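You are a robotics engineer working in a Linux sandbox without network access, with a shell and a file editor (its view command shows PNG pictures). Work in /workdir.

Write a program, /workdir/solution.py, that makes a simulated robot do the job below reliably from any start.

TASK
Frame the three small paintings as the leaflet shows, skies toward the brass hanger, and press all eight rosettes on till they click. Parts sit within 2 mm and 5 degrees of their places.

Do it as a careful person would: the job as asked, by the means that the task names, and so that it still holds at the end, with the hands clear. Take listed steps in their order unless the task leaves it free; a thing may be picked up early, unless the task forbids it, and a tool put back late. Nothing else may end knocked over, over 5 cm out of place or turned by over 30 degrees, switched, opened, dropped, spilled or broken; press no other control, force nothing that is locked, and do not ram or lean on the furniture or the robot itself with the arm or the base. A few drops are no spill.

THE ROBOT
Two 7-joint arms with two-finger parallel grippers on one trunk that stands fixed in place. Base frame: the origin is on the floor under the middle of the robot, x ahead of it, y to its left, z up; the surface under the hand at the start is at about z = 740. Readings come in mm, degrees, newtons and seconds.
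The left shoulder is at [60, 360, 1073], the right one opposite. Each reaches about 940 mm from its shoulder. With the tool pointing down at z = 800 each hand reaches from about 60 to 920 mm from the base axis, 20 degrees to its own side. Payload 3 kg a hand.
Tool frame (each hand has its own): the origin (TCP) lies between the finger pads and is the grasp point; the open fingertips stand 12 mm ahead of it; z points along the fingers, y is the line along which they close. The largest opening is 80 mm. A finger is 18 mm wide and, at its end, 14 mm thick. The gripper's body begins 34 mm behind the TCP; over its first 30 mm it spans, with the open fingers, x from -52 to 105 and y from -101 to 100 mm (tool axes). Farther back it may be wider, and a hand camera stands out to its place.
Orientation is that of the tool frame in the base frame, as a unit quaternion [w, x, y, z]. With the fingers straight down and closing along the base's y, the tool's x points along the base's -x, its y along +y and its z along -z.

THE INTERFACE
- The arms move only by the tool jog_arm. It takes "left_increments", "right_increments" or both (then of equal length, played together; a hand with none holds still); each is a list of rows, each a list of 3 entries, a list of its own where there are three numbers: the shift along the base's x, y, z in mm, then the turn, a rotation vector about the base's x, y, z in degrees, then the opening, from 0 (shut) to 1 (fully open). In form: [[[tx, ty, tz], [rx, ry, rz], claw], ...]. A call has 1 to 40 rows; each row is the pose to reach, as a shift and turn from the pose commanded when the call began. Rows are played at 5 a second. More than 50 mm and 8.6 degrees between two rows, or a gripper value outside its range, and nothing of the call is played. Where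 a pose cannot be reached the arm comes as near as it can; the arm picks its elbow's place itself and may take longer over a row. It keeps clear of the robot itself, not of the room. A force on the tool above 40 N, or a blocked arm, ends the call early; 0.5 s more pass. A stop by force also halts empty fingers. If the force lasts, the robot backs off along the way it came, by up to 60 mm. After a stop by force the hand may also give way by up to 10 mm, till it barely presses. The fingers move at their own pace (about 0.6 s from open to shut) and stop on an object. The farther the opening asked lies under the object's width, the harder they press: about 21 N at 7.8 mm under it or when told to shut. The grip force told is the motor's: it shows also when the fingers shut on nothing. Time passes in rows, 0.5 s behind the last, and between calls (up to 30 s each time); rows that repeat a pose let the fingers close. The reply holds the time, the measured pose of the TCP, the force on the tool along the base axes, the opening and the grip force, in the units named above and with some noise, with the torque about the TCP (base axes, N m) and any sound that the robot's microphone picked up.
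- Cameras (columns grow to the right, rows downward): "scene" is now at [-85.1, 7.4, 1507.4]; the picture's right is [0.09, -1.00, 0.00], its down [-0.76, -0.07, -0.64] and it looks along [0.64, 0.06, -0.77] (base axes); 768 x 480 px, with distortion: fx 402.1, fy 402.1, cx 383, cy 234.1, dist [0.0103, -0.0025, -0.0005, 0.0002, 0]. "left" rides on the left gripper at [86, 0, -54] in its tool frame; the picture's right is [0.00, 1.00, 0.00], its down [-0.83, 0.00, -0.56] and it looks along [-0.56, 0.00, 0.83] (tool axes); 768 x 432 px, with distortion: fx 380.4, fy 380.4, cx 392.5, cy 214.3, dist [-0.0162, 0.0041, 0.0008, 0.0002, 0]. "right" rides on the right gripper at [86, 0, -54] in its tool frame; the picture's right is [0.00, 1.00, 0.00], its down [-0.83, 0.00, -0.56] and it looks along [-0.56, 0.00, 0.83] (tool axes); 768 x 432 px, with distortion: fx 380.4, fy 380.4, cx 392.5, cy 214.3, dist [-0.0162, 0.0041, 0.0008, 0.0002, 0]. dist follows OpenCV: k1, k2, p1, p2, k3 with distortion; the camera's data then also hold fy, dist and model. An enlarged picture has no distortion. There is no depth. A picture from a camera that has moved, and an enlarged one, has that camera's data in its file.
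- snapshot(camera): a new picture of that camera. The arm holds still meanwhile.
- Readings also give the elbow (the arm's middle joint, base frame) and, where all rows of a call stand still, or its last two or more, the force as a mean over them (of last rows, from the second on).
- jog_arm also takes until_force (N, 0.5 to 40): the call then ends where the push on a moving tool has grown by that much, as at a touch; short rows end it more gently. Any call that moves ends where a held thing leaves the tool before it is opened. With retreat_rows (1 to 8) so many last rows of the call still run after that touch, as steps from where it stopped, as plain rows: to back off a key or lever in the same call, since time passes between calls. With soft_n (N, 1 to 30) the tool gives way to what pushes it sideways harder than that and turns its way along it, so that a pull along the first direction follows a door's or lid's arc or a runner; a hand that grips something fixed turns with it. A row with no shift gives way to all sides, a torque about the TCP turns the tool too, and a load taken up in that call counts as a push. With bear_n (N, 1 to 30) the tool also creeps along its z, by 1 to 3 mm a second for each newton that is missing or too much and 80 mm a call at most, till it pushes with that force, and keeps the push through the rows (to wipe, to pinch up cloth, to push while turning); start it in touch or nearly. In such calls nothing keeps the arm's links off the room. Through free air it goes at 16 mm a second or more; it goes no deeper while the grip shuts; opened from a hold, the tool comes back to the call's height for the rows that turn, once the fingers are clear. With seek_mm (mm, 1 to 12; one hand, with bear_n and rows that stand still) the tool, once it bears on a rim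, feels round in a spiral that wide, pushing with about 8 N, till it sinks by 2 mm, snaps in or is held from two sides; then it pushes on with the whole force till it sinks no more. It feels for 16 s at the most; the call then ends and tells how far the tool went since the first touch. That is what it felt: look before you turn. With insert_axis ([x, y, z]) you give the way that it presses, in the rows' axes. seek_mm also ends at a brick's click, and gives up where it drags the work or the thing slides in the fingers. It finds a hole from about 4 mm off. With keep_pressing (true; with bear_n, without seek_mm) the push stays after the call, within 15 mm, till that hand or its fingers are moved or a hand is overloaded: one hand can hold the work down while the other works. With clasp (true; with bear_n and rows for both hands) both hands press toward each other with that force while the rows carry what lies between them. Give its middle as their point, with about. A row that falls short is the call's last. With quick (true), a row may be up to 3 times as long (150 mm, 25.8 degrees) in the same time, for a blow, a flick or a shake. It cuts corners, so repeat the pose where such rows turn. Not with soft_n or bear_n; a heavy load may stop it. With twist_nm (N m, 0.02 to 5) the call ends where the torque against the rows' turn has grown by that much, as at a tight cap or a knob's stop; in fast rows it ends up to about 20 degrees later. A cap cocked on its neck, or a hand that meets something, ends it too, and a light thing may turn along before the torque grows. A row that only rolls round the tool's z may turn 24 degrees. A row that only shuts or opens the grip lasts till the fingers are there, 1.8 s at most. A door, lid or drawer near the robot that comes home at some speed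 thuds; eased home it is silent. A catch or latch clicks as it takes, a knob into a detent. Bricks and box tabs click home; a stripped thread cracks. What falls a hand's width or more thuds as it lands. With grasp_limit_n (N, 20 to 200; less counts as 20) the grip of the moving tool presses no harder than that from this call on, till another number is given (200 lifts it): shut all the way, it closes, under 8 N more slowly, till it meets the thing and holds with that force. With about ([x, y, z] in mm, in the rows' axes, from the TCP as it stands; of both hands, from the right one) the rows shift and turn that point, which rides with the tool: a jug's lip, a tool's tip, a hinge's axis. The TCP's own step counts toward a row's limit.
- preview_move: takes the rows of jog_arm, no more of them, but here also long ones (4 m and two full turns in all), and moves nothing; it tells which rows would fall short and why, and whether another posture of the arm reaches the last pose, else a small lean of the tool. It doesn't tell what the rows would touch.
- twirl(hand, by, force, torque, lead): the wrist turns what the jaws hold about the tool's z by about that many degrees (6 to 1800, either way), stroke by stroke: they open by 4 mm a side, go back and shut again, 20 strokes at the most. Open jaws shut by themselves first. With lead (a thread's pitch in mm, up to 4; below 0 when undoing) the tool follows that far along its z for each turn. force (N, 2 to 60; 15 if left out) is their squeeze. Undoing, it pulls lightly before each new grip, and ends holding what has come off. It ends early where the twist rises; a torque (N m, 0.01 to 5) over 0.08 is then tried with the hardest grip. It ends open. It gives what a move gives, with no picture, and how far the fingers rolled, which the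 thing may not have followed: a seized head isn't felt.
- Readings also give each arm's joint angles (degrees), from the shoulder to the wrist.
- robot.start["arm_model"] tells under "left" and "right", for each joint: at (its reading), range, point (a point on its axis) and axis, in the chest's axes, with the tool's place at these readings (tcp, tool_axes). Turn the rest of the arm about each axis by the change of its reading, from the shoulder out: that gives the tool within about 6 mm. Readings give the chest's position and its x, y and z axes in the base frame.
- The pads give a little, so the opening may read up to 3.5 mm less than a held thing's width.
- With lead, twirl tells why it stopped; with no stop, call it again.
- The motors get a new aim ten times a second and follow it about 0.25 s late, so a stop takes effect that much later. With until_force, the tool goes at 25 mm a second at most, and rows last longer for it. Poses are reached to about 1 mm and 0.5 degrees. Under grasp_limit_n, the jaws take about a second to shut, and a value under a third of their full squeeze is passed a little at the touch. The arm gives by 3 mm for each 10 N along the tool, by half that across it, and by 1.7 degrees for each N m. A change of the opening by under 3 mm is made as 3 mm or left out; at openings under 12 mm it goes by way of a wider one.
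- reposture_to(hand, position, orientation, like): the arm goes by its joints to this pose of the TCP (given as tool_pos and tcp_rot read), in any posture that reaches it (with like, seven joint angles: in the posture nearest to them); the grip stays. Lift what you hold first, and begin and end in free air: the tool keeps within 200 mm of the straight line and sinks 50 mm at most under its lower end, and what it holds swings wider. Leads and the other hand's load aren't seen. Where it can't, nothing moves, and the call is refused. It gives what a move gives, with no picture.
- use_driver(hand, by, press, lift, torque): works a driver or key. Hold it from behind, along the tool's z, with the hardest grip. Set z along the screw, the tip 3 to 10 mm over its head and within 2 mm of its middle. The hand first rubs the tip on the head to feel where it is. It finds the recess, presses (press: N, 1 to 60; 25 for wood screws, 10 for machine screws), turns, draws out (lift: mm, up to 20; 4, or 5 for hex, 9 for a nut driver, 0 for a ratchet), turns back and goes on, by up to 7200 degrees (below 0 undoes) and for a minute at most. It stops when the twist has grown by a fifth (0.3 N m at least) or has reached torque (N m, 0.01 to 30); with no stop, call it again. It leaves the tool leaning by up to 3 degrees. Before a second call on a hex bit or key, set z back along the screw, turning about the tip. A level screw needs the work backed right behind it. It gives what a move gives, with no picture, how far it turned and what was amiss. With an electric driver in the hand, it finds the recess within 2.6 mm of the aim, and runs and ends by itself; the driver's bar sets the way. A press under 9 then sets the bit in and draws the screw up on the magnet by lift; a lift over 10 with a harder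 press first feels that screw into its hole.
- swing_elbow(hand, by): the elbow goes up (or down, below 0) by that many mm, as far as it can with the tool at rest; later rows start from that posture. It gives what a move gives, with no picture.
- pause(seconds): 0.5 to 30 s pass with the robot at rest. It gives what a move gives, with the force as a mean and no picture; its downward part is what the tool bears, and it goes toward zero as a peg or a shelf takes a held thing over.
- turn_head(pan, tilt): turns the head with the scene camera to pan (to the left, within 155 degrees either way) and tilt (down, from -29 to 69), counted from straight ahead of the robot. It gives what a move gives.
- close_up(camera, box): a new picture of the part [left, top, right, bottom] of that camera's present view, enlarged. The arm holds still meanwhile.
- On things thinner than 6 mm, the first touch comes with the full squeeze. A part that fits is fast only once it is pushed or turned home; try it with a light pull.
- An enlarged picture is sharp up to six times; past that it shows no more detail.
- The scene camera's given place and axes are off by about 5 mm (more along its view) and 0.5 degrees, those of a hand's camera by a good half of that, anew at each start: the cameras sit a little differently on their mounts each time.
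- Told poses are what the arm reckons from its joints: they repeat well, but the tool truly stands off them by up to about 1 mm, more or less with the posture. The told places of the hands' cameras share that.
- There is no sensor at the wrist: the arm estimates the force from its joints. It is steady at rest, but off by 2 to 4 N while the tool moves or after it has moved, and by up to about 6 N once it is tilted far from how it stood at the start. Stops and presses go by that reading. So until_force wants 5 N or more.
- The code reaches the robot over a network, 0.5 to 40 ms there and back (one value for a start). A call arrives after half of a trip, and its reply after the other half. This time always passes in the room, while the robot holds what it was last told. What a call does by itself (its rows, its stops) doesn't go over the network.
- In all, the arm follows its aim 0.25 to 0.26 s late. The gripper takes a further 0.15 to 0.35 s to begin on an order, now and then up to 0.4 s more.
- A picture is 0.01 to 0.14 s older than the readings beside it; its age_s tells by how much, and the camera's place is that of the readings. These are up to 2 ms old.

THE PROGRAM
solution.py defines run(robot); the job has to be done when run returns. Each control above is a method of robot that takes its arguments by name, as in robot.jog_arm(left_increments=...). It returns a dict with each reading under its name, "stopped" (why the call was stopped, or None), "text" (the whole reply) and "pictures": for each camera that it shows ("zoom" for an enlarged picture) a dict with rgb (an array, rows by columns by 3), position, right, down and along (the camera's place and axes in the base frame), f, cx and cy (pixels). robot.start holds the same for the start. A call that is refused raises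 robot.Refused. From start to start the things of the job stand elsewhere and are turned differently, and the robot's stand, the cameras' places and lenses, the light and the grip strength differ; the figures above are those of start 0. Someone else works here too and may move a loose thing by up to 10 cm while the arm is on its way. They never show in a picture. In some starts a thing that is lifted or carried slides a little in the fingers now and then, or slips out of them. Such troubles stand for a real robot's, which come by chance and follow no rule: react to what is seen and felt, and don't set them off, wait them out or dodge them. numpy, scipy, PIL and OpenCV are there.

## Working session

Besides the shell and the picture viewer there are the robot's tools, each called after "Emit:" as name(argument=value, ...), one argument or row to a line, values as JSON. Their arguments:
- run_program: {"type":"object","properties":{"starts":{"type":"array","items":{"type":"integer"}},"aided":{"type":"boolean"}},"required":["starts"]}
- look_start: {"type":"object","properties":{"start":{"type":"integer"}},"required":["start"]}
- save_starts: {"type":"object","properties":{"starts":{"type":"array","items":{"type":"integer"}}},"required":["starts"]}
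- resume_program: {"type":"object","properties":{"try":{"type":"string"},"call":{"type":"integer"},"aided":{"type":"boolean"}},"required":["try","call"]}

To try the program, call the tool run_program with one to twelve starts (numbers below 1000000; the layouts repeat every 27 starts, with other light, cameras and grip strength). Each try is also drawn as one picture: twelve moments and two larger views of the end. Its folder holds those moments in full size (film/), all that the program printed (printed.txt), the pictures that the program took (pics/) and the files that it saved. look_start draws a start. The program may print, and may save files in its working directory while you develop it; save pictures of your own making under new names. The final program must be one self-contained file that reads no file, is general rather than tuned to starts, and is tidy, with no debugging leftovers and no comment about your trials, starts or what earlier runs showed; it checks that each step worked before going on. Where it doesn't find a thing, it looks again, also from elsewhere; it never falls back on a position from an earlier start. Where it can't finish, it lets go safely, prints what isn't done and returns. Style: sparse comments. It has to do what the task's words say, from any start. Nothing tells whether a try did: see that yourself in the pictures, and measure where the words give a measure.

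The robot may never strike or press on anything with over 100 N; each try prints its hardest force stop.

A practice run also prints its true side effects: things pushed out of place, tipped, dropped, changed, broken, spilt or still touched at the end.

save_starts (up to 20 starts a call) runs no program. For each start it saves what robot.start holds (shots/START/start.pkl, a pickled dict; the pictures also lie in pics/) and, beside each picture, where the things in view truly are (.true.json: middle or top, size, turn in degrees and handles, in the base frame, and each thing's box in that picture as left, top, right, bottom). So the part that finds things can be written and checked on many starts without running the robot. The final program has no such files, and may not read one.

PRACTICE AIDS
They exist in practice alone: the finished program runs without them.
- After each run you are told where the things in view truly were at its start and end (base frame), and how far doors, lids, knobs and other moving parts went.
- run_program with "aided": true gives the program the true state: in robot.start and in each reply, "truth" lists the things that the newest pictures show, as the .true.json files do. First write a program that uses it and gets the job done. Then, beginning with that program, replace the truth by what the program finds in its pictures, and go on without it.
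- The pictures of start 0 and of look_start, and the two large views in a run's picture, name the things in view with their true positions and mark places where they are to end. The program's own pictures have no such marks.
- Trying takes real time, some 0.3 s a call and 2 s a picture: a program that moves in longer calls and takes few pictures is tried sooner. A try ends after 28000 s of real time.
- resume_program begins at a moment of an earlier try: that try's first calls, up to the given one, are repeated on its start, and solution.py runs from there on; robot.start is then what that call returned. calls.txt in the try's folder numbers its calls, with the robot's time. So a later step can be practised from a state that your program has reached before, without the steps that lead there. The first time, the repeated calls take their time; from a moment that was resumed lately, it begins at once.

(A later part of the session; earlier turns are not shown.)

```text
chest position: [-0.1, 0.1, 1073.0]
chest axes: [[1.0, 0.0, 0.0], [0.0, 1.0, 0.0], [0.0, 0.0, 1.0]]
head pan, tilt: [-6.0, 49.2]
[np.float64(34.22232245762717), np.float64(147.66217988147935), np.float64(339.1512699715773), np.float64(353.65665304195437)] 2.33 times; it has an f, cx and cy of its own
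[np.float64(322.7021657814618), np.float64(137.58558029976987), np.float64(595.3505074679049), np.float64(325.46376633307904)] 2.56 times; it has an f, cx and cy of its own
time: 37.8
left_tool_pos: [349.8, 650.1, 999.7]
left_tcp_rot: [0.0, 0.002, 1.0, 0.0]
left_force: [-0.8, -1.0, 1.1]
left_moment: [0.04, -0.13, 0.14]
left_gripper_width: 80.1
left_finger_force: 0.2
left_joint angles: [20.6, -40.3, -63.7, 146.9, -41.5, 61.2, -13.6]
left_elbow: [-79.1, 490.8, 1337.9]
right_tool_pos: [349.7, -650.6, 1000.4]
right_tcp_rot: [0.026, -0.092, 0.995, -0.022]
right_force: [-0.1, -1.0, -1.4]
right_moment: [0.13, 0.06, 0.03]
right_gripper_width: 80.1
right_finger_force: 0.1
right_joint angles: [4.9, -30.7, -50.8, 150.8, -30.5, 49.8, -33.0]
right_elbow: [-50.0, -434.1, 1370.9]
right joints allow a turn about the tool's z of: [170.0, -200.0]
chest position: [-0.1, 0.1, 1073.0]
chest axes: [[1.0, 0.0, 0.0], [0.0, 1.0, 0.0], [0.0, 0.0, 1.0]]
head pan, tilt: [-6.0, 49.2]

start 3: the program ran to its end; ended at 35 s after 19 calls; force stops 0; side effects: none; picture: runs/008_start3/film.png
truly, at the start (base frame, mm): small hill painting middle [506.0, 102.0, 744.0], turned 31.0 degrees; small field painting middle [469.0, -96.0, 744.0], turned 72.0 degrees; small moor painting middle [688.0, -286.0, 744.0], turned -138.0 degrees; long frame rail middle [556.0, 395.0, 749.0], turned -91.0 degrees; long frame rail middle [492.0, 448.0, 749.0], turned -83.0 degrees; short frame rail middle [767.0, 262.0, 749.0], turned 19.0 degrees; short frame rail middle [710.0, 357.0, 749.0], turned 0.0 degrees; short frame rail middle [744.0, 401.0, 749.0], turned -4.0 degrees; short frame rail middle [758.0, 527.0, 749.0], turned -75.0 degrees; brass rosette middle [570.0, -242.0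, 747.0], turned 158.0 degrees; brass rosette middle [729.0, -181.0, 747.0], turned 63.0 degrees; brass rosette middle [874.0, -314.0, 747.0], turned -162.0 degrees; brass rosette middle [902.0, -231.0, 747.0], turned 169.0 degrees; brass rosette middle [812.0, 148.0, 747.0], turned -173.0 degrees; brass rosette middle [547.0, -129.0, 747.0], turned 146.0 degrees; brass rosette middle [640.0, -141.0, 747.0], turned 40.0 degrees
truly, at the end (base frame, mm): small hill painting middle [506.0, 102.0, 744.0], turned 31.0 degrees; small field painting middle [469.0, -96.0, 744.0], turned 72.0 degrees; small moor painting middle [688.0, -286.0, 744.0], turned -138.0 degrees; long frame rail middle [556.0, 395.0, 749.0], turned -91.0 degrees; long frame rail middle [492.0, 448.0, 749.0], turned -83.0 degrees; short frame rail middle [767.0, 262.0, 749.0], turned 19.0 degrees; short frame rail middle [710.0, 357.0, 749.0], turned 0.0 degrees; short frame rail middle [744.0, 401.0, 749.0], turned -4.0 degrees; short frame rail middle [758.0, 527.0, 749.0], turned -75.0 degrees; brass rosette middle [570.0, -242.0, 747.0], turned 158.0 degrees; brass rosette middle [729.0, -181.0, 747.0], turned 63.0 degrees; brass rosette middle [874.0, -314.0, 747.0], turned -162.0 degrees; brass rosette middle [902.0, -231.0, 747.0], turned 169.0 degrees; brass rosette middle [812.0, 148.0, 747.0], turned -173.0 degrees; brass rosette middle [547.0, -129.0, 747.0], turned 146.0 degrees; brass rosette middle [640.0, -141.0, 747.0], turned 40.0 degrees
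time: 5.9
left_tool_pos: [349.7, 650.5, 999.8]
left_tcp_rot: [0.0, 0.0, 1.0, 0.0]
left_force: [1.2, -0.2, -1.8]
left_moment: [0.22, 0.13, 0.08]
left_gripper_width: 80.0
left_finger_force: 0.1
left_joint angles: [-18.4, -20.3, -26.8, 149.4, -11.8, 49.5, -36.0]
left_elbow: [9.9, 383.0, 1395.0]
right_tool_pos: [349.1, -649.7, 999.9]
right_tcp_rot: [0.001, -0.002, 1.0, 0.002]
right_force: [1.7, 0.5, -0.3]
right_moment: [0.25, 0.19, 0.19]
right_gripper_width: 80.0
right_finger_force: 0.0
right_joint angles: [-19.2, -20.3, -26.1, 149.5, -11.3, 49.5, -36.6]
right_elbow: [9.9, -381.0, 1395.0]
right joints allow a turn about the tool's z of: [170.0, -210.0]
chest position: [-0.1, 0.3, 1073.1]
chest axes: [[1.0, -0.0001, 0.0], [0.0001, 1.0, -0.0001], [0.0, 0.0001, 1.0]]
head pan, tilt: [12.9, 49.9]
[np.float64(165.5017020483118), np.float64(127.8270621151679), np.float64(433.4078137093277), np.float64(310.48631866312036)] 2.63 times; it has an f, cx and cy of its own
[np.float64(384.3242818182671), np.float64(147.2747526810944), np.float64(678.542440053126), np.float64(368.7772491384394)] 2.17 times; it has an f, cx and cy of its own
time: 34.9
left_tool_pos: [351.2, 650.0, 1000.0]
left_tcp_rot: [0.001, 0.001, 1.0, 0.001]
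left_force: [2.0, -0.2, -0.6]
left_moment: [0.01, 0.17, -0.26]
left_gripper_width: 80.0
left_finger_force: 0.0
left_joint angles: [12.2, -32.0, -56.4, 147.9, -32.4, 55.6, -20.2]
left_elbow: [-50.8, 454.1, 1364.9]
right_tool_pos: [349.1, -650.9, 1000.2]
right_tcp_rot: [0.025, -0.095, 0.995, -0.018]
right_force: [1.9, -1.2, -1.3]
right_moment: [0.3, 0.12, 0.06]
right_gripper_width: 80.0
right_finger_force: 0.0
right_joint angles: [4.4, -30.2, -50.5, 150.7, -29.4, 49.9, -34.2]
right_elbow: [-47.9, -432.0, 1372.9]
right joints allow a turn about the tool's z of: [170.0, -200.0]
chest position: [-0.1, 0.4, 1073.1]
chest axes: [[1.0, -0.0001, 0.0], [0.0001, 1.0, -0.0002], [0.0, 0.0002, 1.0]]
head pan, tilt: [12.9, 49.9]

start 4: the program ran to its end; ended at 36 s after 19 calls; force stops 0; side effects: none; picture: runs/008_start4/film.png
truly, at the start (base frame, mm): small hill painting middle [855.0, -315.0, 744.0], turned 170.0 degrees; small field painting middle [468.0, -70.0, 744.0], turned 52.0 degrees; small moor painting middle [727.0, -463.0, 744.0], turned -122.0 degrees; long frame rail middle [442.0, 258.0, 749.0], turned -95.0 degrees; long frame rail middle [622.0, 369.0, 749.0], turned -85.0 degrees; short frame rail middle [538.0, 373.0, 749.0], turned -108.0 degrees; short frame rail middle [860.0, 523.0, 749.0], turned 10.0 degrees; short frame rail middle [773.0, 301.0, 749.0], turned -4.0 degrees; short frame rail middle [871.0, 411.0, 749.0], turned -10.0 degrees; brass rosette middle [780.0, 91.0, 747.0], turned 171.0 degrees; brass rosette middle [542.0, -218.0, 747.0], turned 176.0 degrees; brass rosette middle [571.0, -257.0, 747.0], turned 23.0 degrees; brass rosette middle [402.0, -287.0, 747.0], turned -29.0 degrees; brass rosette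 middle [614.0, -279.0, 747.0], turned -55.0 degrees; brass rosette middle [570.0, -145.0, 747.0], turned -143.0 degrees; brass rosette middle [594.0, -373.0, 747.0], turned -135.0 degrees
truly, at the end (base frame, mm): small hill painting middle [855.0, -315.0, 744.0], turned 170.0 degrees; small field painting middle [468.0, -70.0, 744.0], turned 52.0 degrees; small moor painting middle [727.0, -463.0, 744.0], turned -122.0 degrees; long frame rail middle [442.0, 258.0, 749.0], turned -95.0 degrees; long frame rail middle [622.0, 369.0, 749.0], turned -85.0 degrees; short frame rail middle [538.0, 373.0, 749.0], turned -108.0 degrees; short frame rail middle [860.0, 523.0, 749.0], turned 10.0 degrees; short frame rail middle [773.0, 301.0, 749.0], turned -4.0 degrees; short frame rail middle [871.0, 411.0, 749.0], turned -10.0 degrees; brass rosette middle [780.0, 91.0, 747.0], turned 171.0 degrees; brass rosette middle [542.0, -218.0, 747.0], turned 176.0 degrees; brass rosette middle [571.0, -257.0, 747.0], turned 23.0 degrees; brass rosette middle [402.0, -287.0, 747.0], turned -29.0 degrees; brass rosette middle [614.0, -279.0, 747.0], turned -55.0 degrees; brass rosette middle [570.0, -145.0, 747.0], turned -143.0 degrees; brass rosette middle [594.0, -373.0, 747.0], turned -135.0 degrees
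time: 7.0
left_tool_pos: [349.9, 649.8, 1000.0]
left_tcp_rot: [0.0, -0.001, 1.0, 0.0]
left_force: [0.2, 1.1, 1.4]
left_moment: [-0.07, 0.14, 0.0]
left_gripper_width: 80.0
left_finger_force: 0.1
left_joint angles: [-13.0, -21.4, -32.2, 149.3, -14.7, 50.0, -33.7]
left_elbow: [1.0, 392.1, 1393.1]
right_tool_pos: [350.9, -649.2, 1000.1]
right_tcp_rot: [0.0, 0.0, 1.0, 0.0]
right_force: [-1.5, -0.1, -1.2]
right_moment: [-0.02, -0.09, 0.17]
right_gripper_width: 80.0
right_finger_force: 0.0
right_joint angles: [-16.3, -20.6, -28.6, 149.3, -12.8, 49.7, -35.1]
right_elbow: [7.1, -386.0, 1393.9]
right joints allow a turn about the tool's z of: [160.0, -210.0]
chest position: [-0.1, 0.1, 1073.0]
chest axes: [[1.0, 0.0, 0.0], [0.0, 1.0, 0.0], [0.0, 0.0, 1.0]]
head pan, tilt: [4.2, 48.5]
[np.float64(74.67574085790528), np.float64(134.4853395886804), np.float64(390.3880091216239), np.float64(332.24735186396987)] 2.43 times; it has an f, cx and cy of its own
[np.float64(353.4648053709056), np.float64(141.9834647555209), np.float64(673.7447286638871), np.float64(352.71422048230056)] 2.28 times; it has an f, cx and cy of its own
time: 36.0
left_tool_pos: [350.3, 649.4, 999.5]
left_tcp_rot: [0.001, 0.001, 1.0, -0.001]
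left_force: [0.8, 0.2, -0.1]
left_moment: [-0.06, 0.13, -0.05]
left_gripper_width: 80.0
left_finger_force: 0.1
left_joint angles: [16.9, -36.3, -60.7, 147.4, -37.2, 58.3, -16.8]
left_elbow: [-67.0, 474.1, 1351.9]
right_tool_pos: [349.8, -651.1, 999.6]
right_tcp_rot: [0.027, -0.093, 0.995, -0.017]
right_force: [-0.7, 0.6, -0.8]
right_moment: [-0.09, -0.02, 0.14]
right_gripper_width: 80.0
right_finger_force: 0.0
right_joint angles: [6.4, -31.2, -52.5, 150.5, -30.9, 50.2, -32.9]
right_elbow: [-53.1, -439.0, 1368.9]
right joints allow a turn about the tool's z of: [170.0, -200.0]
chest position: [0.0, 0.2, 1073.0]
chest axes: [[1.0, -0.0001, -0.0001], [0.0001, 1.0, -0.0001], [0.0001, 0.0001, 1.0]]
head pan, tilt: [4.2, 48.5]

start 5: the program ran to its end; ended at 36 s after 19 calls; force stops 0; side effects: none; picture: runs/008_start5/film.png
truly, at the start (base frame, mm): small hill painting middle [636.0, -134.0, 744.0], turned 37.0 degrees; small field painting middle [401.0, -74.0, 744.0], turned 60.0 degrees; small moor painting middle [524.0, 212.0, 744.0], turned -145.0 degrees; long frame rail middle [467.0, 503.0, 749.0], turned 77.0 degrees; long frame rail middle [578.0, 539.0, 749.0], turned -84.0 degrees; short frame rail middle [813.0, 319.0, 749.0], turned -72.0 degrees; short frame rail middle [724.0, 443.0, 749.0], turned -3.0 degrees; short frame rail middle [750.0, 516.0, 749.0], turned 2.0 degrees; short frame rail middle [824.0, 669.0, 749.0], turned -163.0 degrees; brass rosette middle [545.0, -66.0, 747.0], turned -118.0 degrees; brass rosette middle [653.0, -270.0, 747.0], turned 1.0 degrees; brass rosette middle [552.0, -214.0, 747.0], turned 163.0 degrees; brass rosette middle [694.0, -250.0, 747.0], turned 129.0 degrees; brass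 rosette middle [794.0, 57.0, 747.0], turned -133.0 degrees; brass rosette middle [807.0, -164.0, 747.0], turned -159.0 degrees; brass rosette middle [898.0, -183.0, 747.0], turned -132.0 degrees
truly, at the end (base frame, mm): small hill painting middle [636.0, -134.0, 744.0], turned 37.0 degrees; small field painting middle [401.0, -74.0, 744.0], turned 60.0 degrees; small moor painting middle [524.0, 212.0, 744.0], turned -145.0 degrees; long frame rail middle [467.0, 503.0, 749.0], turned 77.0 degrees; long frame rail middle [578.0, 539.0, 749.0], turned -84.0 degrees; short frame rail middle [813.0, 319.0, 749.0], turned -72.0 degrees; short frame rail middle [724.0, 443.0, 749.0], turned -3.0 degrees; short frame rail middle [750.0, 516.0, 749.0], turned 2.0 degrees; short frame rail middle [824.0, 669.0, 749.0], turned -163.0 degrees; brass rosette middle [545.0, -66.0, 747.0], turned -118.0 degrees; brass rosette middle [653.0, -270.0, 747.0], turned 1.0 degrees; brass rosette middle [552.0, -214.0, 747.0], turned 163.0 degrees; brass rosette middle [694.0, -250.0, 747.0], turned 129.0 degrees; brass rosette middle [794.0, 57.0, 747.0], turned -133.0 degrees; brass rosette middle [807.0, -164.0, 747.0], turned -159.0 degrees; brass rosette middle [898.0, -183.0, 747.0], turned -132.0 degrees
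time: 6.3
left_tool_pos: [350.0, 650.3, 999.8]
left_tcp_rot: [0.0, -0.001, 1.0, 0.0]
left_force: [1.1, 2.0, -0.2]
left_moment: [-0.31, 0.07, 0.04]
left_gripper_width: 80.0
left_finger_force: 0.1
left_joint angles: [-18.3, -20.3, -26.9, 149.4, -11.9, 49.5, -35.9]
left_elbow: [10.1, 383.0, 1395.0]
right_tool_pos: [349.3, -650.1, 999.5]
right_tcp_rot: [0.0, -0.001, 1.0, 0.003]
right_force: [-0.1, -0.4, -0.6]
right_moment: [0.09, 0.14, 0.21]
right_gripper_width: 80.0
right_finger_force: 0.0
right_joint angles: [-11.6, -21.6, -33.7, 149.2, -15.2, 50.3, -33.6]
right_elbow: [-0.9, -394.0, 1391.9]
right joints allow a turn about the tool's z of: [160.0, -210.0]
chest position: [0.3, 0.2, 1072.9]
chest axes: [[1.0, -0.0001, -0.0001], [0.0001, 1.0, -0.0001], [0.0001, 0.0001, 1.0]]
head pan, tilt: [16.0, 50.3]
[np.float64(119.71903515867979), np.float64(87.24102715875895), np.float64(470.6210333149405), np.float64(332.1959938364879)] 1.96 times; it has an f, cx and cy of its own
[np.float64(397.51790564377274), np.float64(118.83745094620147), 767, np.float64(430.12626329065637)] 1.54 times; it has an f, cx and cy of its own
time: 35.7
left_tool_pos: [351.3, 649.4, 999.9]
left_tcp_rot: [0.0, 0.001, 1.0, -0.001]
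left_force: [0.7, 1.8, -1.0]
left_moment: [-0.28, 0.1, 0.05]
left_gripper_width: 80.0
left_finger_force: 0.0
left_joint angles: [12.3, -32.1, -56.5, 147.8, -32.3, 55.9, -20.2]
left_elbow: [-52.1, 455.0, 1364.8]
right_tool_pos: [350.0, -649.3, 1001.7]
right_tcp_rot: [0.026, -0.093, 0.995, -0.02]
right_force: [-0.3, -0.3, -0.5]
right_moment: [0.08, 0.11, 0.03]
right_gripper_width: 80.0
right_finger_force: 0.0
right_joint angles: [9.1, -33.5, -54.6, 150.3, -34.2, 51.9, -30.2]
right_elbow: [-62.0, -448.0, 1363.2]
right joints allow a turn about the tool's z of: [170.0, -200.0]
chest position: [0.2, 0.4, 1072.9]
chest axes: [[1.0, -0.0001, 0.0], [0.0001, 1.0, -0.0003], [0.0, 0.0003, 1.0]]
head pan, tilt: [16.0, 50.3]

start 6: the program ran to its end; ended at 34 s after 19 calls; force stops 0; side effects: none; picture: runs/008_start6/film.png
truly, at the start (base frame, mm): small hill painting middle [441.0, -339.0, 744.0], turned -127.0 degrees; small field painting middle [918.0, -364.0, 744.0], turned 128.0 degrees; small moor painting middle [503.0, -42.0, 744.0], turned 153.0 degrees; long frame rail middle [569.0, 304.0, 749.0], turned -89.0 degrees; long frame rail middle [613.0, 305.0, 749.0], turned -90.0 degrees; short frame rail middle [751.0, 163.0, 749.0], turned 170.0 degrees; short frame rail middle [703.0, 335.0, 749.0], turned 70.0 degrees; short frame rail middle [896.0, 322.0, 749.0], turned -146.0 degrees; short frame rail middle [484.0, 367.0, 749.0], turned -89.0 degrees; brass rosette middle [755.0, -223.0, 747.0], turned 0.0 degrees; brass rosette middle [791.0, -334.0, 747.0], turned -16.0 degrees; brass rosette middle [597.0, -366.0, 747.0], turned -40.0 degrees; brass rosette middle [689.0, -311.0, 747.0], turned -32.0 degrees; brass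 rosette middle [533.0, -241.0, 747.0], turned 63.0 degrees; brass rosette middle [486.0, -499.0, 747.0], turned 149.0 degrees; brass rosette middle [648.0, -344.0, 747.0], turned -172.0 degrees
truly, at the end (base frame, mm): small hill painting middle [441.0, -339.0, 744.0], turned -127.0 degrees; small field painting middle [918.0, -364.0, 744.0], turned 128.0 degrees; small moor painting middle [503.0, -42.0, 744.0], turned 153.0 degrees; long frame rail middle [569.0, 304.0, 749.0], turned -89.0 degrees; long frame rail middle [613.0, 305.0, 749.0], turned -90.0 degrees; short frame rail middle [751.0, 163.0, 749.0], turned 170.0 degrees; short frame rail middle [703.0, 335.0, 749.0], turned 70.0 degrees; short frame rail middle [896.0, 322.0, 749.0], turned -146.0 degrees; short frame rail middle [484.0, 367.0, 749.0], turned -89.0 degrees; brass rosette middle [755.0, -223.0, 747.0], turned 0.0 degrees; brass rosette middle [791.0, -334.0, 747.0], turned -16.0 degrees; brass rosette middle [597.0, -366.0, 747.0], turned -40.0 degrees; brass rosette middle [689.0, -311.0, 747.0], turned -32.0 degrees; brass rosette middle [533.0, -241.0, 747.0], turned 63.0 degrees; brass rosette middle [486.0, -499.0, 747.0], turned 149.0 degrees; brass rosette middle [648.0, -344.0, 747.0], turned -172.0 degrees
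time: 6.1
left_tool_pos: [350.0, 649.6, 999.6]
left_tcp_rot: [0.0, -0.001, 1.0, 0.0]
left_force: [0.3, 1.1, 0.7]
left_moment: [0.07, -0.01, 0.19]
left_gripper_width: 80.1
left_finger_force: 0.2
left_joint angles: [-19.3, -20.1, -25.8, 149.4, -11.4, 49.4, -36.2]
left_elbow: [11.0, 380.9, 1394.8]
right_tool_pos: [349.4, -649.9, 999.9]
right_tcp_rot: [0.001, -0.001, 1.0, 0.002]
right_force: [1.6, 1.8, 0.9]
right_moment: [-0.02, 0.14, -0.05]
right_gripper_width: 80.1
right_finger_force: 0.0
right_joint angles: [-18.1, -20.4, -27.2, 149.4, -11.8, 49.5, -36.2]
right_elbow: [8.9, -382.9, 1394.9]
right joints allow a turn about the tool's z of: [170.0, -210.0]
chest position: [0.4, 0.2, 1073.0]
chest axes: [[1.0, -0.0001, -0.0001], [0.0001, 1.0, -0.0001], [0.0001, 0.0001, 1.0]]
head pan, tilt: [-3.1, 47.8]
[np.float64(51.98236271606527), np.float64(155.27791242567758), np.float64(351.25813870873355), np.float64(346.26572528728235)] 2.51 times; it has an f, cx and cy of its own
[np.float64(331.97492945696234), np.float64(150.05457266028273), np.float64(611.1465131815576), np.float64(331.9470360413218)] 2.64 times; it has an f, cx and cy of its own
time: 34.1
left_tool_pos: [350.0, 650.0, 999.9]
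left_tcp_rot: [0.001, 0.002, 1.0, 0.001]
left_force: [0.1, 0.9, 0.5]
left_moment: [0.18, 0.11, 0.06]
left_gripper_width: 80.1
left_finger_force: 0.1
left_joint angles: [11.2, -31.6, -55.7, 148.1, -31.7, 55.4, -21.0]
left_elbow: [-50.0, 451.0, 1366.0]
right_tool_pos: [349.4, -650.9, 1000.4]
right_tcp_rot: [0.028, -0.093, 0.995, -0.018]
right_force: [1.2, 2.7, 2.1]
right_moment: [-0.03, -0.07, -0.07]
right_gripper_width: 80.1
right_finger_force: 0.0
right_joint angles: [6.6, -31.6, -52.6, 150.6, -31.4, 50.4, -32.5]
right_elbow: [-55.0, -439.1, 1368.1]
right joints allow a turn about the tool's z of: [170.0, -200.0]
chest position: [0.3, 0.2, 1073.0]
chest axes: [[1.0, 0.0, 0.0], [0.0, 1.0, -0.0001], [0.0, 0.0001, 1.0]]
head pan, tilt: [-3.1, 47.8]

start 7: the program ran to its end; ended at 37 s after 19 calls; force stops 0; side effects: none; picture: runs/008_start7/film.png
truly, at the start (base frame, mm): small hill painting middle [389.0, -65.0, 744.0], turned -109.0 degrees; small field painting middle [495.0, -188.0, 744.0], turned -158.0 degrees; small moor painting middle [488.0, 158.0, 744.0], turned -124.0 degrees; long frame rail middle [543.0, 407.0, 749.0], turned 100.0 degrees; long frame rail middle [613.0, 510.0, 749.0], turned -90.0 degrees; short frame rail middle [737.0, 358.0, 749.0], turned 2.0 degrees; short frame rail middle [804.0, 448.0, 749.0], turned 1.0 degrees; short frame rail middle [726.0, 524.0, 749.0], turned -21.0 degrees; short frame rail middle [798.0, 632.0, 749.0], turned -174.0 degrees; brass rosette middle [624.0, -44.0, 747.0], turned 110.0 degrees; brass rosette middle [615.0, -132.0, 747.0], turned 36.0 degrees; brass rosette middle [815.0, 49.0, 747.0], turned 117.0 degrees; brass rosette middle [652.0, -198.0, 747.0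], turned 124.0 degrees; brass rosette middle [559.0, 38.0, 747.0], turned 114.0 degrees; brass rosette middle [836.0, -133.0, 747.0], turned -177.0 degrees; brass rosette middle [602.0, 16.0, 747.0], turned -143.0 degrees
truly, at the end (base frame, mm): small hill painting middle [389.0, -65.0, 744.0], turned -109.0 degrees; small field painting middle [495.0, -188.0, 744.0], turned -158.0 degrees; small moor painting middle [488.0, 158.0, 744.0], turned -124.0 degrees; long frame rail middle [543.0, 407.0, 749.0], turned 100.0 degrees; long frame rail middle [613.0, 510.0, 749.0], turned -90.0 degrees; short frame rail middle [737.0, 358.0, 749.0], turned 2.0 degrees; short frame rail middle [804.0, 448.0, 749.0], turned 1.0 degrees; short frame rail middle [726.0, 524.0, 749.0], turned -21.0 degrees; short frame rail middle [798.0, 632.0, 749.0], turned -174.0 degrees; brass rosette middle [624.0, -44.0, 747.0], turned 110.0 degrees; brass rosette middle [615.0, -132.0, 747.0], turned 36.0 degrees; brass rosette middle [815.0, 49.0, 747.0], turned 117.0 degrees; brass rosette middle [652.0, -198.0, 747.0], turned 124.0 degrees; brass rosette middle [559.0, 38.0, 747.0], turned 114.0 degrees; brass rosette middle [836.0, -133.0, 747.0], turned -177.0 degrees; brass rosette middle [602.0, 16.0, 747.0], turned -143.0 degrees
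time: 7.0
left_tool_pos: [350.9, 649.2, 1000.5]
left_tcp_rot: [0.0, 0.001, 1.0, -0.001]
left_force: [-0.4, -0.2, 0.3]
left_moment: [0.09, 0.13, -0.29]
left_gripper_width: 80.0
left_finger_force: 0.0
left_joint angles: [-20.5, -19.9, -24.5, 149.3, -10.6, 49.6, -36.9]
left_elbow: [13.1, 378.9, 1396.1]
right_tool_pos: [351.1, -650.0, 999.6]
right_tcp_rot: [0.0, -0.001, 1.0, 0.0]
right_force: [0.8, -0.4, 1.0]
right_moment: [0.08, 0.33, 0.02]
right_gripper_width: 80.0
right_finger_force: 0.1
right_joint angles: [-15.2, -20.6, -29.8, 149.2, -13.3, 49.7, -34.8]
right_elbow: [6.0, -387.9, 1394.2]
right joints allow a turn about the tool's z of: [160.0, -210.0]
chest position: [-0.1, -0.1, 1073.0]
chest axes: [[1.0, 0.0, 0.0001], [0.0, 1.0, 0.0], [-0.0001, 0.0, 1.0]]
head pan, tilt: [12.5, 50.2]
[np.float64(116.91632157681556), np.float64(103.18008218634833), np.float64(441.9853111625791), np.float64(324.15838402245356)] 2.17 times; it has an f, cx and cy of its own
[np.float64(383.24136761383687), np.float64(126.18160885749539), np.float64(738.2910729384835), np.float64(392.29736340248496)] 1.81 times; it has an f, cx and cy of its own
time: 37.2
left_tool_pos: [350.3, 649.3, 1000.0]
left_tcp_rot: [0.001, -0.002, 1.0, 0.001]
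left_force: [0.8, -0.3, -0.3]
left_moment: [0.14, 0.29, -0.03]
left_gripper_width: 80.0
left_finger_force: 0.1
left_joint angles: [9.8, -30.6, -54.3, 148.2, -30.4, 54.7, -21.6]
left_elbow: [-46.0, 446.0, 1370.0]
right_tool_pos: [348.6, -650.6, 999.8]
right_tcp_rot: [0.026, -0.103, 0.994, -0.018]
right_force: [1.3, -0.1, 1.2]
right_moment: [0.15, 0.32, -0.07]
right_gripper_width: 80.0
right_finger_force: 0.2
right_joint angles: [7.4, -32.2, -53.4, 150.5, -32.3, 50.9, -33.1]
right_elbow: [-56.9, -442.0, 1366.8]
right joints allow a turn about the tool's z of: [170.0, -200.0]
chest position: [-0.0, -0.2, 1073.0]
chest axes: [[1.0, -0.0001, 0.0], [0.0001, 1.0, 0.0001], [0.0, -0.0001, 1.0]]
head pan, tilt: [12.5, 50.2]

start 8: the program ran to its end; ended at 35 s after 19 calls; force stops 0; side effects: none; picture: runs/008_start8/film.png
truly, at the start (base frame, mm): small hill painting middle [629.0, -309.0, 744.0], turned -89.0 degrees; small field painting middle [407.0, -276.0, 744.0], turned 85.0 degrees; small moor painting middle [436.0, 28.0, 744.0], turned 82.0 degrees; long frame rail middle [469.0, 340.0, 749.0], turned 42.0 degrees; long frame rail middle [620.0, 341.0, 749.0], turned -93.0 degrees; short frame rail middle [745.0, 201.0, 749.0], turned 8.0 degrees; short frame rail middle [761.0, 344.0, 749.0], turned 178.0 degrees; short frame rail middle [491.0, 149.0, 749.0], turned 7.0 degrees; short frame rail middle [758.0, 433.0, 749.0], turned 5.0 degrees; brass rosette middle [800.0, -31.0, 747.0], turned -49.0 degrees; brass rosette middle [532.0, -155.0, 747.0], turned -87.0 degrees; brass rosette middle [803.0, -375.0, 747.0], turned -27.0 degrees; brass rosette middle [904.0, -229.0, 747.0], turned -26.0 degrees; brass rosette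 middle [640.0, -124.0, 747.0], turned 113.0 degrees; brass rosette middle [743.0, -308.0, 747.0], turned -126.0 degrees; brass rosette middle [494.0, -387.0, 747.0], turned 99.0 degrees
truly, at the end (base frame, mm): small hill painting middle [629.0, -309.0, 744.0], turned -89.0 degrees; small field painting middle [407.0, -276.0, 744.0], turned 85.0 degrees; small moor painting middle [436.0, 28.0, 744.0], turned 82.0 degrees; long frame rail middle [469.0, 340.0, 749.0], turned 42.0 degrees; long frame rail middle [620.0, 341.0, 749.0], turned -93.0 degrees; short frame rail middle [745.0, 201.0, 749.0], turned 8.0 degrees; short frame rail middle [761.0, 344.0, 749.0], turned 178.0 degrees; short frame rail middle [491.0, 149.0, 749.0], turned 7.0 degrees; short frame rail middle [758.0, 433.0, 749.0], turned 5.0 degrees; brass rosette middle [800.0, -31.0, 747.0], turned -49.0 degrees; brass rosette middle [532.0, -155.0, 747.0], turned -87.0 degrees; brass rosette middle [803.0, -375.0, 747.0], turned -27.0 degrees; brass rosette middle [904.0, -229.0, 747.0], turned -26.0 degrees; brass rosette middle [640.0, -124.0, 747.0], turned 113.0 degrees; brass rosette middle [743.0, -308.0, 747.0], turned -126.0 degrees; brass rosette middle [494.0, -387.0, 747.0], turned 99.0 degrees
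time: 6.6
left_tool_pos: [350.7, 649.9, 1000.0]
left_tcp_rot: [0.0, 0.0, 1.0, 0.0]
left_force: [-1.4, 0.5, 0.8]
left_moment: [0.0, -0.14, -0.1]
left_gripper_width: 79.9
left_finger_force: 0.1
left_joint angles: [-12.7, -21.3, -32.3, 149.2, -14.6, 50.0, -33.7]
left_elbow: [1.1, 392.0, 1392.9]
right_tool_pos: [349.3, -650.1, 999.9]
right_tcp_rot: [0.002, 0.0, 1.0, 0.002]
right_force: [0.2, 0.5, -0.8]
right_moment: [-0.12, 0.1, -0.07]
right_gripper_width: 79.9
right_finger_force: 0.1
right_joint angles: [-18.5, -20.3, -26.8, 149.4, -11.6, 49.5, -36.3]
right_elbow: [9.0, -382.0, 1395.0]
right joints allow a turn about the tool's z of: [170.0, -210.0]
chest position: [-0.1, 0.0, 1073.0]
chest axes: [[1.0, -0.0001, 0.0], [0.0001, 1.0, -0.0001], [0.0, 0.0001, 1.0]]
head pan, tilt: [-1.1, 48.3]
[np.float64(74.69843933103073), np.float64(153.85806763117952), np.float64(362.6653974940009), np.float64(329.4994055931104)] 2.69 times; it has an f, cx and cy of its own
[np.float64(339.96699735886216), np.float64(152.10970977010783), np.float64(615.4541351655051), np.float64(324.8807608282505)] 2.78 times; it has an f, cx and cy of its own
time: 35.4
left_tool_pos: [350.3, 650.1, 1000.3]
left_tcp_rot: [0.002, 0.0, 1.0, 0.001]
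left_force: [0.0, 0.3, 1.0]
left_moment: [-0.06, 0.02, -0.21]
left_gripper_width: 79.9
left_finger_force: 0.1
left_joint angles: [16.4, -36.0, -60.3, 147.5, -36.9, 58.0, -16.9]
left_elbow: [-66.0, 472.2, 1353.0]
right_tool_pos: [349.2, -651.1, 999.3]
right_tcp_rot: [0.028, -0.093, 0.995, -0.02]
right_force: [1.4, -1.0, 1.3]
right_moment: [-0.01, 0.18, -0.1]
right_gripper_width: 79.9
right_finger_force: 0.2
right_joint angles: [6.2, -31.4, -52.4, 150.8, -31.5, 49.9, -32.6]
right_elbow: [-53.9, -438.0, 1369.0]
right joints allow a turn about the tool's z of: [170.0, -200.0]
chest position: [-0.1, -0.2, 1073.0]
chest axes: [[1.0, -0.0002, 0.0], [0.0002, 1.0, 0.0001], [0.0, -0.0001, 1.0]]
head pan, tilt: [-1.1, 48.3]

start 9: the program ran to its end; ended at 36 s after 19 calls; force stops 0; side effects: none; picture: runs/008_start9/film.png
truly, at the start (base frame, mm): small hill painting middle [388.0, -341.0, 744.0], turned -98.0 degrees; small field painting middle [853.0, -362.0, 744.0], turned -167.0 degrees; small moor painting middle [656.0, -484.0, 744.0], turned 88.0 degrees; long frame rail middle [356.0, 116.0, 749.0], turned 66.0 degrees; long frame rail middle [501.0, 75.0, 749.0], turned -76.0 degrees; short frame rail middle [674.0, 184.0, 749.0], turned -176.0 degrees; short frame rail middle [700.0, 369.0, 749.0], turned -32.0 degrees; short frame rail middle [674.0, 272.0, 749.0], turned 174.0 degrees; short frame rail middle [838.0, 182.0, 749.0], turned 84.0 degrees; brass rosette middle [615.0, -196.0, 747.0], turned -97.0 degrees; brass rosette middle [483.0, -163.0, 747.0], turned 173.0 degrees; brass rosette middle [527.0, -227.0, 747.0], turned 88.0 degrees; brass rosette middle [789.0, -279.0, 747.0], turned -163.0 degrees; brass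 rosette middle [788.0, 52.0, 747.0], turned 44.0 degrees; brass rosette middle [588.0, -249.0, 747.0], turned -177.0 degrees; brass rosette middle [583.0, -366.0, 747.0], turned -95.0 degrees
truly, at the end (base frame, mm): small hill painting middle [388.0, -341.0, 744.0], turned -98.0 degrees; small field painting middle [853.0, -362.0, 744.0], turned -167.0 degrees; small moor painting middle [656.0, -484.0, 744.0], turned 88.0 degrees; long frame rail middle [356.0, 116.0, 749.0], turned 66.0 degrees; long frame rail middle [501.0, 75.0, 749.0], turned -76.0 degrees; short frame rail middle [674.0, 184.0, 749.0], turned -176.0 degrees; short frame rail middle [700.0, 369.0, 749.0], turned -32.0 degrees; short frame rail middle [674.0, 272.0, 749.0], turned 174.0 degrees; short frame rail middle [838.0, 182.0, 749.0], turned 84.0 degrees; brass rosette middle [615.0, -196.0, 747.0], turned -97.0 degrees; brass rosette middle [483.0, -163.0, 747.0], turned 173.0 degrees; brass rosette middle [527.0, -227.0, 747.0], turned 88.0 degrees; brass rosette middle [789.0, -279.0, 747.0], turned -163.0 degrees; brass rosette middle [788.0, 52.0, 747.0], turned 44.0 degrees; brass rosette middle [588.0, -249.0, 747.0], turned -177.0 degrees; brass rosette middle [583.0, -366.0, 747.0], turned -95.0 degrees
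time: 7.0
left_tool_pos: [349.5, 650.0, 1000.2]
left_tcp_rot: [0.0, 0.0, 1.0, 0.001]
left_force: [-0.4, 0.2, 0.3]
left_moment: [0.05, -0.07, -0.01]
left_gripper_width: 80.0
left_finger_force: 0.0
left_joint angles: [-6.3, -23.2, -38.8, 149.1, -18.7, 50.8, -30.8]
left_elbow: [-11.1, 403.8, 1389.0]
right_tool_pos: [350.9, -649.5, 1000.1]
right_tcp_rot: [0.001, 0.001, 1.0, 0.0]
right_force: [-2.6, -2.0, 0.3]
right_moment: [0.13, -0.11, -0.16]
right_gripper_width: 80.0
right_finger_force: 0.1
right_joint angles: [-14.9, -21.0, -30.1, 149.4, -13.6, 49.7, -34.3]
right_elbow: [4.0, -388.1, 1394.2]
right joints allow a turn about the tool's z of: [160.0, -210.0]
chest position: [-0.1, -0.2, 1073.0]
chest axes: [[1.0, 0.0, 0.0], [0.0, 1.0, 0.0], [0.0, 0.0, 1.0]]
head pan, tilt: [-4.2, 52.2]
[np.float64(21.193200668777024), np.float64(116.18889091033415), np.float64(342.17828478024103), np.float64(329.57120190572783)] 2.25 times; it has an f, cx and cy of its own
[np.float64(324.4916154742211), np.float64(108.31780894073486), np.float64(623.3534627487949), np.float64(309.44936822411245)] 2.39 times; it has an f, cx and cy of its own
time: 36.4
left_tool_pos: [350.5, 649.3, 999.9]
left_tcp_rot: [0.001, 0.0, 1.0, 0.0]
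left_force: [0.5, -1.6, 2.5]
left_moment: [0.09, -0.01, -0.07]
left_gripper_width: 80.0
left_finger_force: 0.1
left_joint angles: [21.4, -41.4, -64.2, 146.8, -42.4, 61.8, -12.6]
left_elbow: [-82.1, 495.2, 1334.1]
right_tool_pos: [348.6, -649.8, 998.7]
right_tcp_rot: [0.026, -0.097, 0.995, -0.019]
right_force: [-1.1, 0.1, 0.3]
right_moment: [0.0, -0.09, -0.04]
right_gripper_width: 80.0
right_finger_force: 0.1
right_joint angles: [12.1, -36.0, -57.9, 150.3, -37.5, 53.0, -28.5]
right_elbow: [-72.0, -459.9, 1355.0]
right joints allow a turn about the tool's z of: [170.0, -200.0]
chest position: [-0.1, -0.0, 1073.0]
chest axes: [[1.0, -0.0001, -0.0001], [0.0001, 1.0, -0.0002], [0.0001, 0.0002, 1.0]]
head pan, tilt: [-4.2, 52.2]

start 10: the program ran to its end; ended at 35 s after 19 calls; force stops 0; side effects: none; picture: runs/008_start10/film.png
truly, at the start (base frame, mm): small hill painting middle [762.0, -308.0, 744.0], turned -161.0 degrees; small field painting middle [639.0, -454.0, 744.0], turned 104.0 degrees; small moor painting middle [505.0, -91.0, 744.0], turned 30.0 degrees; long frame rail middle [579.0, 337.0, 749.0], turned 88.0 degrees; long frame rail middle [636.0, 320.0, 749.0], turned -88.0 degrees; short frame rail middle [467.0, 101.0, 749.0], turned -9.0 degrees; short frame rail middle [778.0, 243.0, 749.0], turned -30.0 degrees; short frame rail middle [874.0, 378.0, 749.0], turned 7.0 degrees; short frame rail middle [779.0, 507.0, 749.0], turned -63.0 degrees; brass rosette middle [772.0, -154.0, 747.0], turned 38.0 degrees; brass rosette middle [721.0, -228.0, 747.0], turned 165.0 degrees; brass rosette middle [659.0, -145.0, 747.0], turned 169.0 degrees; brass rosette middle [593.0, -328.0, 747.0], turned 119.0 degrees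; brass rosette middle [788.0, -210.0, 747.0], turned -161.0 degrees; brass rosette middle [838.0, -60.0, 747.0], turned -49.0 degrees; brass rosette middle [724.0, -156.0, 747.0], turned 59.0 degrees
truly, at the end (base frame, mm): small hill painting middle [762.0, -308.0, 744.0], turned -161.0 degrees; small field painting middle [639.0, -454.0, 744.0], turned 104.0 degrees; small moor painting middle [505.0, -91.0, 744.0], turned 30.0 degrees; long frame rail middle [579.0, 337.0, 749.0], turned 88.0 degrees; long frame rail middle [636.0, 320.0, 749.0], turned -88.0 degrees; short frame rail middle [467.0, 101.0, 749.0], turned -9.0 degrees; short frame rail middle [778.0, 243.0, 749.0], turned -30.0 degrees; short frame rail middle [874.0, 378.0, 749.0], turned 7.0 degrees; short frame rail middle [779.0, 507.0, 749.0], turned -63.0 degrees; brass rosette middle [772.0, -154.0, 747.0], turned 38.0 degrees; brass rosette middle [721.0, -228.0, 747.0], turned 165.0 degrees; brass rosette middle [659.0, -145.0, 747.0], turned 169.0 degrees; brass rosette middle [593.0, -328.0, 747.0], turned 119.0 degrees; brass rosette middle [788.0, -210.0, 747.0], turned -161.0 degrees; brass rosette middle [838.0, -60.0, 747.0], turned -49.0 degrees; brass rosette middle [724.0, -156.0, 747.0], turned 59.0 degrees
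time: 6.2
left_tool_pos: [349.5, 649.9, 999.8]
left_tcp_rot: [0.0, -0.001, 1.0, 0.0]
left_force: [0.7, 0.8, -1.1]
left_moment: [0.09, -0.08, -0.08]
left_gripper_width: 80.0
left_finger_force: 0.0
left_joint angles: [-16.5, -20.7, -28.6, 149.4, -12.8, 49.7, -35.1]
left_elbow: [6.0, 384.9, 1394.0]
right_tool_pos: [349.2, -650.2, 1000.1]
right_tcp_rot: [0.001, -0.001, 1.0, 0.002]
right_force: [0.4, 1.1, 0.9]
right_moment: [-0.02, -0.01, 0.08]
right_gripper_width: 80.0
right_finger_force: 0.1
right_joint angles: [-19.6, -20.2, -25.7, 149.5, -11.1, 49.5, -36.8]
right_elbow: [11.0, -380.1, 1395.1]
right joints allow a turn about the tool's z of: [170.0, -210.0]
chest position: [0.0, 0.2, 1073.0]
chest axes: [[1.0, -0.0001, 0.0], [0.0001, 1.0, -0.0002], [0.0, 0.0002, 1.0]]
head pan, tilt: [2.7, 48.7]
[np.float64(42.04642775142116), np.float64(128.5526830999923), np.float64(381.7132469998172), np.float64(337.7974789998113)] 2.27 times; it has an f, cx and cy of its own
[np.float64(345.7445416189272), np.float64(133.77763324686595), np.float64(684.6425617457933), np.float64(351.6502548445113)] 2.20 times; it has an f, cx and cy of its own
time: 35.1
left_tool_pos: [350.9, 649.3, 1000.1]
left_tcp_rot: [0.0, 0.001, 1.0, -0.002]
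left_force: [-0.4, 3.1, -1.4]
left_moment: [-0.14, -0.3, 0.01]
left_gripper_width: 80.0
left_finger_force: 0.0
left_joint angles: [14.0, -33.4, -58.0, 147.6, -33.8, 56.8, -19.1]
left_elbow: [-55.8, 461.0, 1361.0]
right_tool_pos: [349.0, -651.0, 1000.1]
right_tcp_rot: [0.026, -0.094, 0.995, -0.02]
right_force: [1.8, 1.2, 0.6]
right_moment: [0.05, 0.26, -0.06]
right_gripper_width: 80.0
right_finger_force: 0.0
right_joint angles: [6.4, -31.5, -52.4, 150.6, -31.7, 50.4, -32.5]
right_elbow: [-53.9, -438.9, 1369.1]
right joints allow a turn about the tool's z of: [170.0, -200.0]
chest position: [0.1, 0.2, 1073.0]
chest axes: [[1.0, -0.0001, -0.0002], [0.0001, 1.0, -0.0002], [0.0002, 0.0002, 1.0]]
head pan, tilt: [2.7, 48.7]

start 11: the program ran to its end; ended at 36 s after 19 calls; force stops 0; side effects: none; picture: runs/008_start11/film.png
truly, at the start (base frame, mm): small hill painting middle [531.0, -399.0, 744.0], turned 111.0 degrees; small field painting middle [603.0, -264.0, 744.0], turned -49.0 degrees; small moor painting middle [474.0, -106.0, 744.0], turned 69.0 degrees; long frame rail middle [554.0, 367.0, 749.0], turned -90.0 degrees; long frame rail middle [621.0, 338.0, 749.0], turned -97.0 degrees; short frame rail middle [777.0, 222.0, 749.0], turned 7.0 degrees; short frame rail middle [709.0, 482.0, 749.0], turned -112.0 degrees; short frame rail middle [762.0, 324.0, 749.0], turned 4.0 degrees; short frame rail middle [411.0, 395.0, 749.0], turned 97.0 degrees; brass rosette middle [503.0, 104.0, 747.0], turned -154.0 degrees; brass rosette middle [759.0, -311.0, 747.0], turned -103.0 degrees; brass rosette middle [835.0, -445.0, 747.0], turned -177.0 degrees; brass rosette middle [796.0, -82.0, 747.0], turned -107.0 degrees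; brass rosette middle [653.0, -135.0, 747.0], turned -14.0 degrees; brass rosette middle [731.0, -249.0, 747.0], turned 107.0 degrees; brass rosette middle [615.0, -434.0, 747.0], turned -69.0 degrees
truly, at the end (base frame, mm): small hill painting middle [531.0, -399.0, 744.0], turned 111.0 degrees; small field painting middle [603.0, -264.0, 744.0], turned -49.0 degrees; small moor painting middle [474.0, -106.0, 744.0], turned 69.0 degrees; long frame rail middle [554.0, 367.0, 749.0], turned -90.0 degrees; long frame rail middle [621.0, 338.0, 749.0], turned -97.0 degrees; short frame rail middle [777.0, 222.0, 749.0], turned 7.0 degrees; short frame rail middle [709.0, 482.0, 749.0], turned -112.0 degrees; short frame rail middle [762.0, 324.0, 749.0], turned 4.0 degrees; short frame rail middle [411.0, 395.0, 749.0], turned 97.0 degrees; brass rosette middle [503.0, 104.0, 747.0], turned -154.0 degrees; brass rosette middle [759.0, -311.0, 747.0], turned -103.0 degrees; brass rosette middle [835.0, -445.0, 747.0], turned -177.0 degrees; brass rosette middle [796.0, -82.0, 747.0], turned -107.0 degrees; brass rosette middle [653.0, -135.0, 747.0], turned -14.0 degrees; brass rosette middle [731.0, -249.0, 747.0], turned 107.0 degrees; brass rosette middle [615.0, -434.0, 747.0], turned -69.0 degrees
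time: 6.8
left_tool_pos: [351.0, 649.3, 999.8]
left_tcp_rot: [0.0, -0.001, 1.0, 0.0]
left_force: [-0.2, -0.7, 0.9]
left_moment: [0.07, 0.0, -0.05]
left_gripper_width: 80.1
left_finger_force: 0.1
left_joint angles: [-12.6, -21.3, -32.3, 149.2, -14.7, 50.0, -33.5]
left_elbow: [2.0, 391.9, 1393.0]
right_tool_pos: [349.4, -649.5, 1000.3]
right_tcp_rot: [0.001, -0.001, 1.0, 0.002]
right_force: [0.0, 0.1, -0.6]
right_moment: [0.17, 0.05, 0.02]
right_gripper_width: 80.1
right_finger_force: 0.1
right_joint angles: [-18.2, -20.5, -27.0, 149.5, -11.8, 49.6, -36.1]
right_elbow: [9.3, -383.0, 1395.1]
right joints allow a turn about the tool's z of: [170.0, -210.0]
chest position: [0.1, 0.2, 1073.1]
chest axes: [[1.0, 0.0, 0.0], [0.0, 1.0, -0.0001], [0.0, 0.0001, 1.0]]
head pan, tilt: [4.0, 47.9]
[np.float64(73.5176468685541), np.float64(139.62024257377817), np.float64(389.1805554016938), np.float64(336.641646420571)] 2.44 times; it has an f, cx and cy of its own
[np.float64(352.7689945983614), np.float64(146.72067776551052), np.float64(672.6356820347663), np.float64(356.16087777487974)] 2.29 times; it has an f, cx and cy of its own
time: 35.7
left_tool_pos: [350.3, 649.6, 999.8]
left_tcp_rot: [-0.001, 0.001, 1.0, 0.001]
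left_force: [-0.2, -0.1, -0.9]
left_moment: [-0.04, -0.08, -0.07]
left_gripper_width: 80.1
left_finger_force: 0.0
left_joint angles: [16.8, -36.1, -60.5, 147.4, -37.2, 58.4, -16.6]
left_elbow: [-66.2, 473.1, 1352.1]
right_tool_pos: [349.5, -650.7, 1000.3]
right_tcp_rot: [0.028, -0.094, 0.995, -0.018]
right_force: [0.2, 0.4, -1.6]
right_moment: [0.18, 0.08, 0.23]
right_gripper_width: 80.1
right_finger_force: 0.1
right_joint angles: [6.2, -31.4, -52.3, 150.6, -31.0, 50.3, -33.0]
right_elbow: [-54.0, -437.7, 1368.8]
right joints allow a turn about the tool's z of: [170.0, -200.0]
chest position: [0.2, 0.2, 1073.1]
chest axes: [[1.0, -0.0001, -0.0002], [0.0001, 1.0, -0.0001], [0.0002, 0.0001, 1.0]]
head pan, tilt: [4.0, 47.9]
```

```bash
cd /workdir; ls runs | tr '\n' ' '; d=$(ls -d runs/*_start3 | tail -1); ls $d $d/pics | tr '\n' ' '; grep -E "joint angles|times|elbow" $d/printed.txt
```

```text
003_start0 004_start0 005_start0 006_start0 007_start0 008_start0 008_start1 008_start10 008_start11 008_start2 008_start3 008_start4 008_start5 008_start6 008_start7 008_start8 008_start9 runs/008_start3: calls.txt film film.png pics printed.txt solution.py truth.json  runs/008_start3/pics: 000_left.json 000_left.png 000_right.json 000_right.png 000_scene.json 000_scene.png 004_scene.json 004_scene.png 005_zoom.json 005_zoom.png 006_zoom.json 006_zoom.png 008_left.json 008_left.png 011_left.json 011_left.png 013_left.json 013_left.png 017_right.json 017_right.png 020_right.json 020_right.png 022_right.json 022_right.png left_joint angles: [-18.4, -20.3, -26.8, 149.4, -11.8, 49.5, -36.0]
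left_elbow: [9.9, 383.0, 1395.0]
right_joint angles: [-19.2, -20.3, -26.1, 149.5, -11.3, 49.5, -36.6]
right_elbow: [9.9, -381.0, 1395.0]
[np.float64(165.5017020483118), np.float64(127.8270621151679), np.float64(433.4078137093277), np.float64(310.48631866312036)] 2.63 times; it has an f, cx and cy of its own
[np.float64(384.3242818182671), np.float64(147.2747526810944), np.float64(678.542440053126), np.float64(368.7772491384394)] 2.17 times; it has an f, cx and cy of its own
left_joint angles: [12.2, -32.0, -56.4, 147.9, -32.4, 55.6, -20.2]
left_elbow: [-50.8, 454.1, 1364.9]
right_joint angles: [4.4, -30.2, -50.5, 150.7, -29.4, 49.9, -34.2]
right_elbow: [-47.9, -432.0, 1372.9]
```

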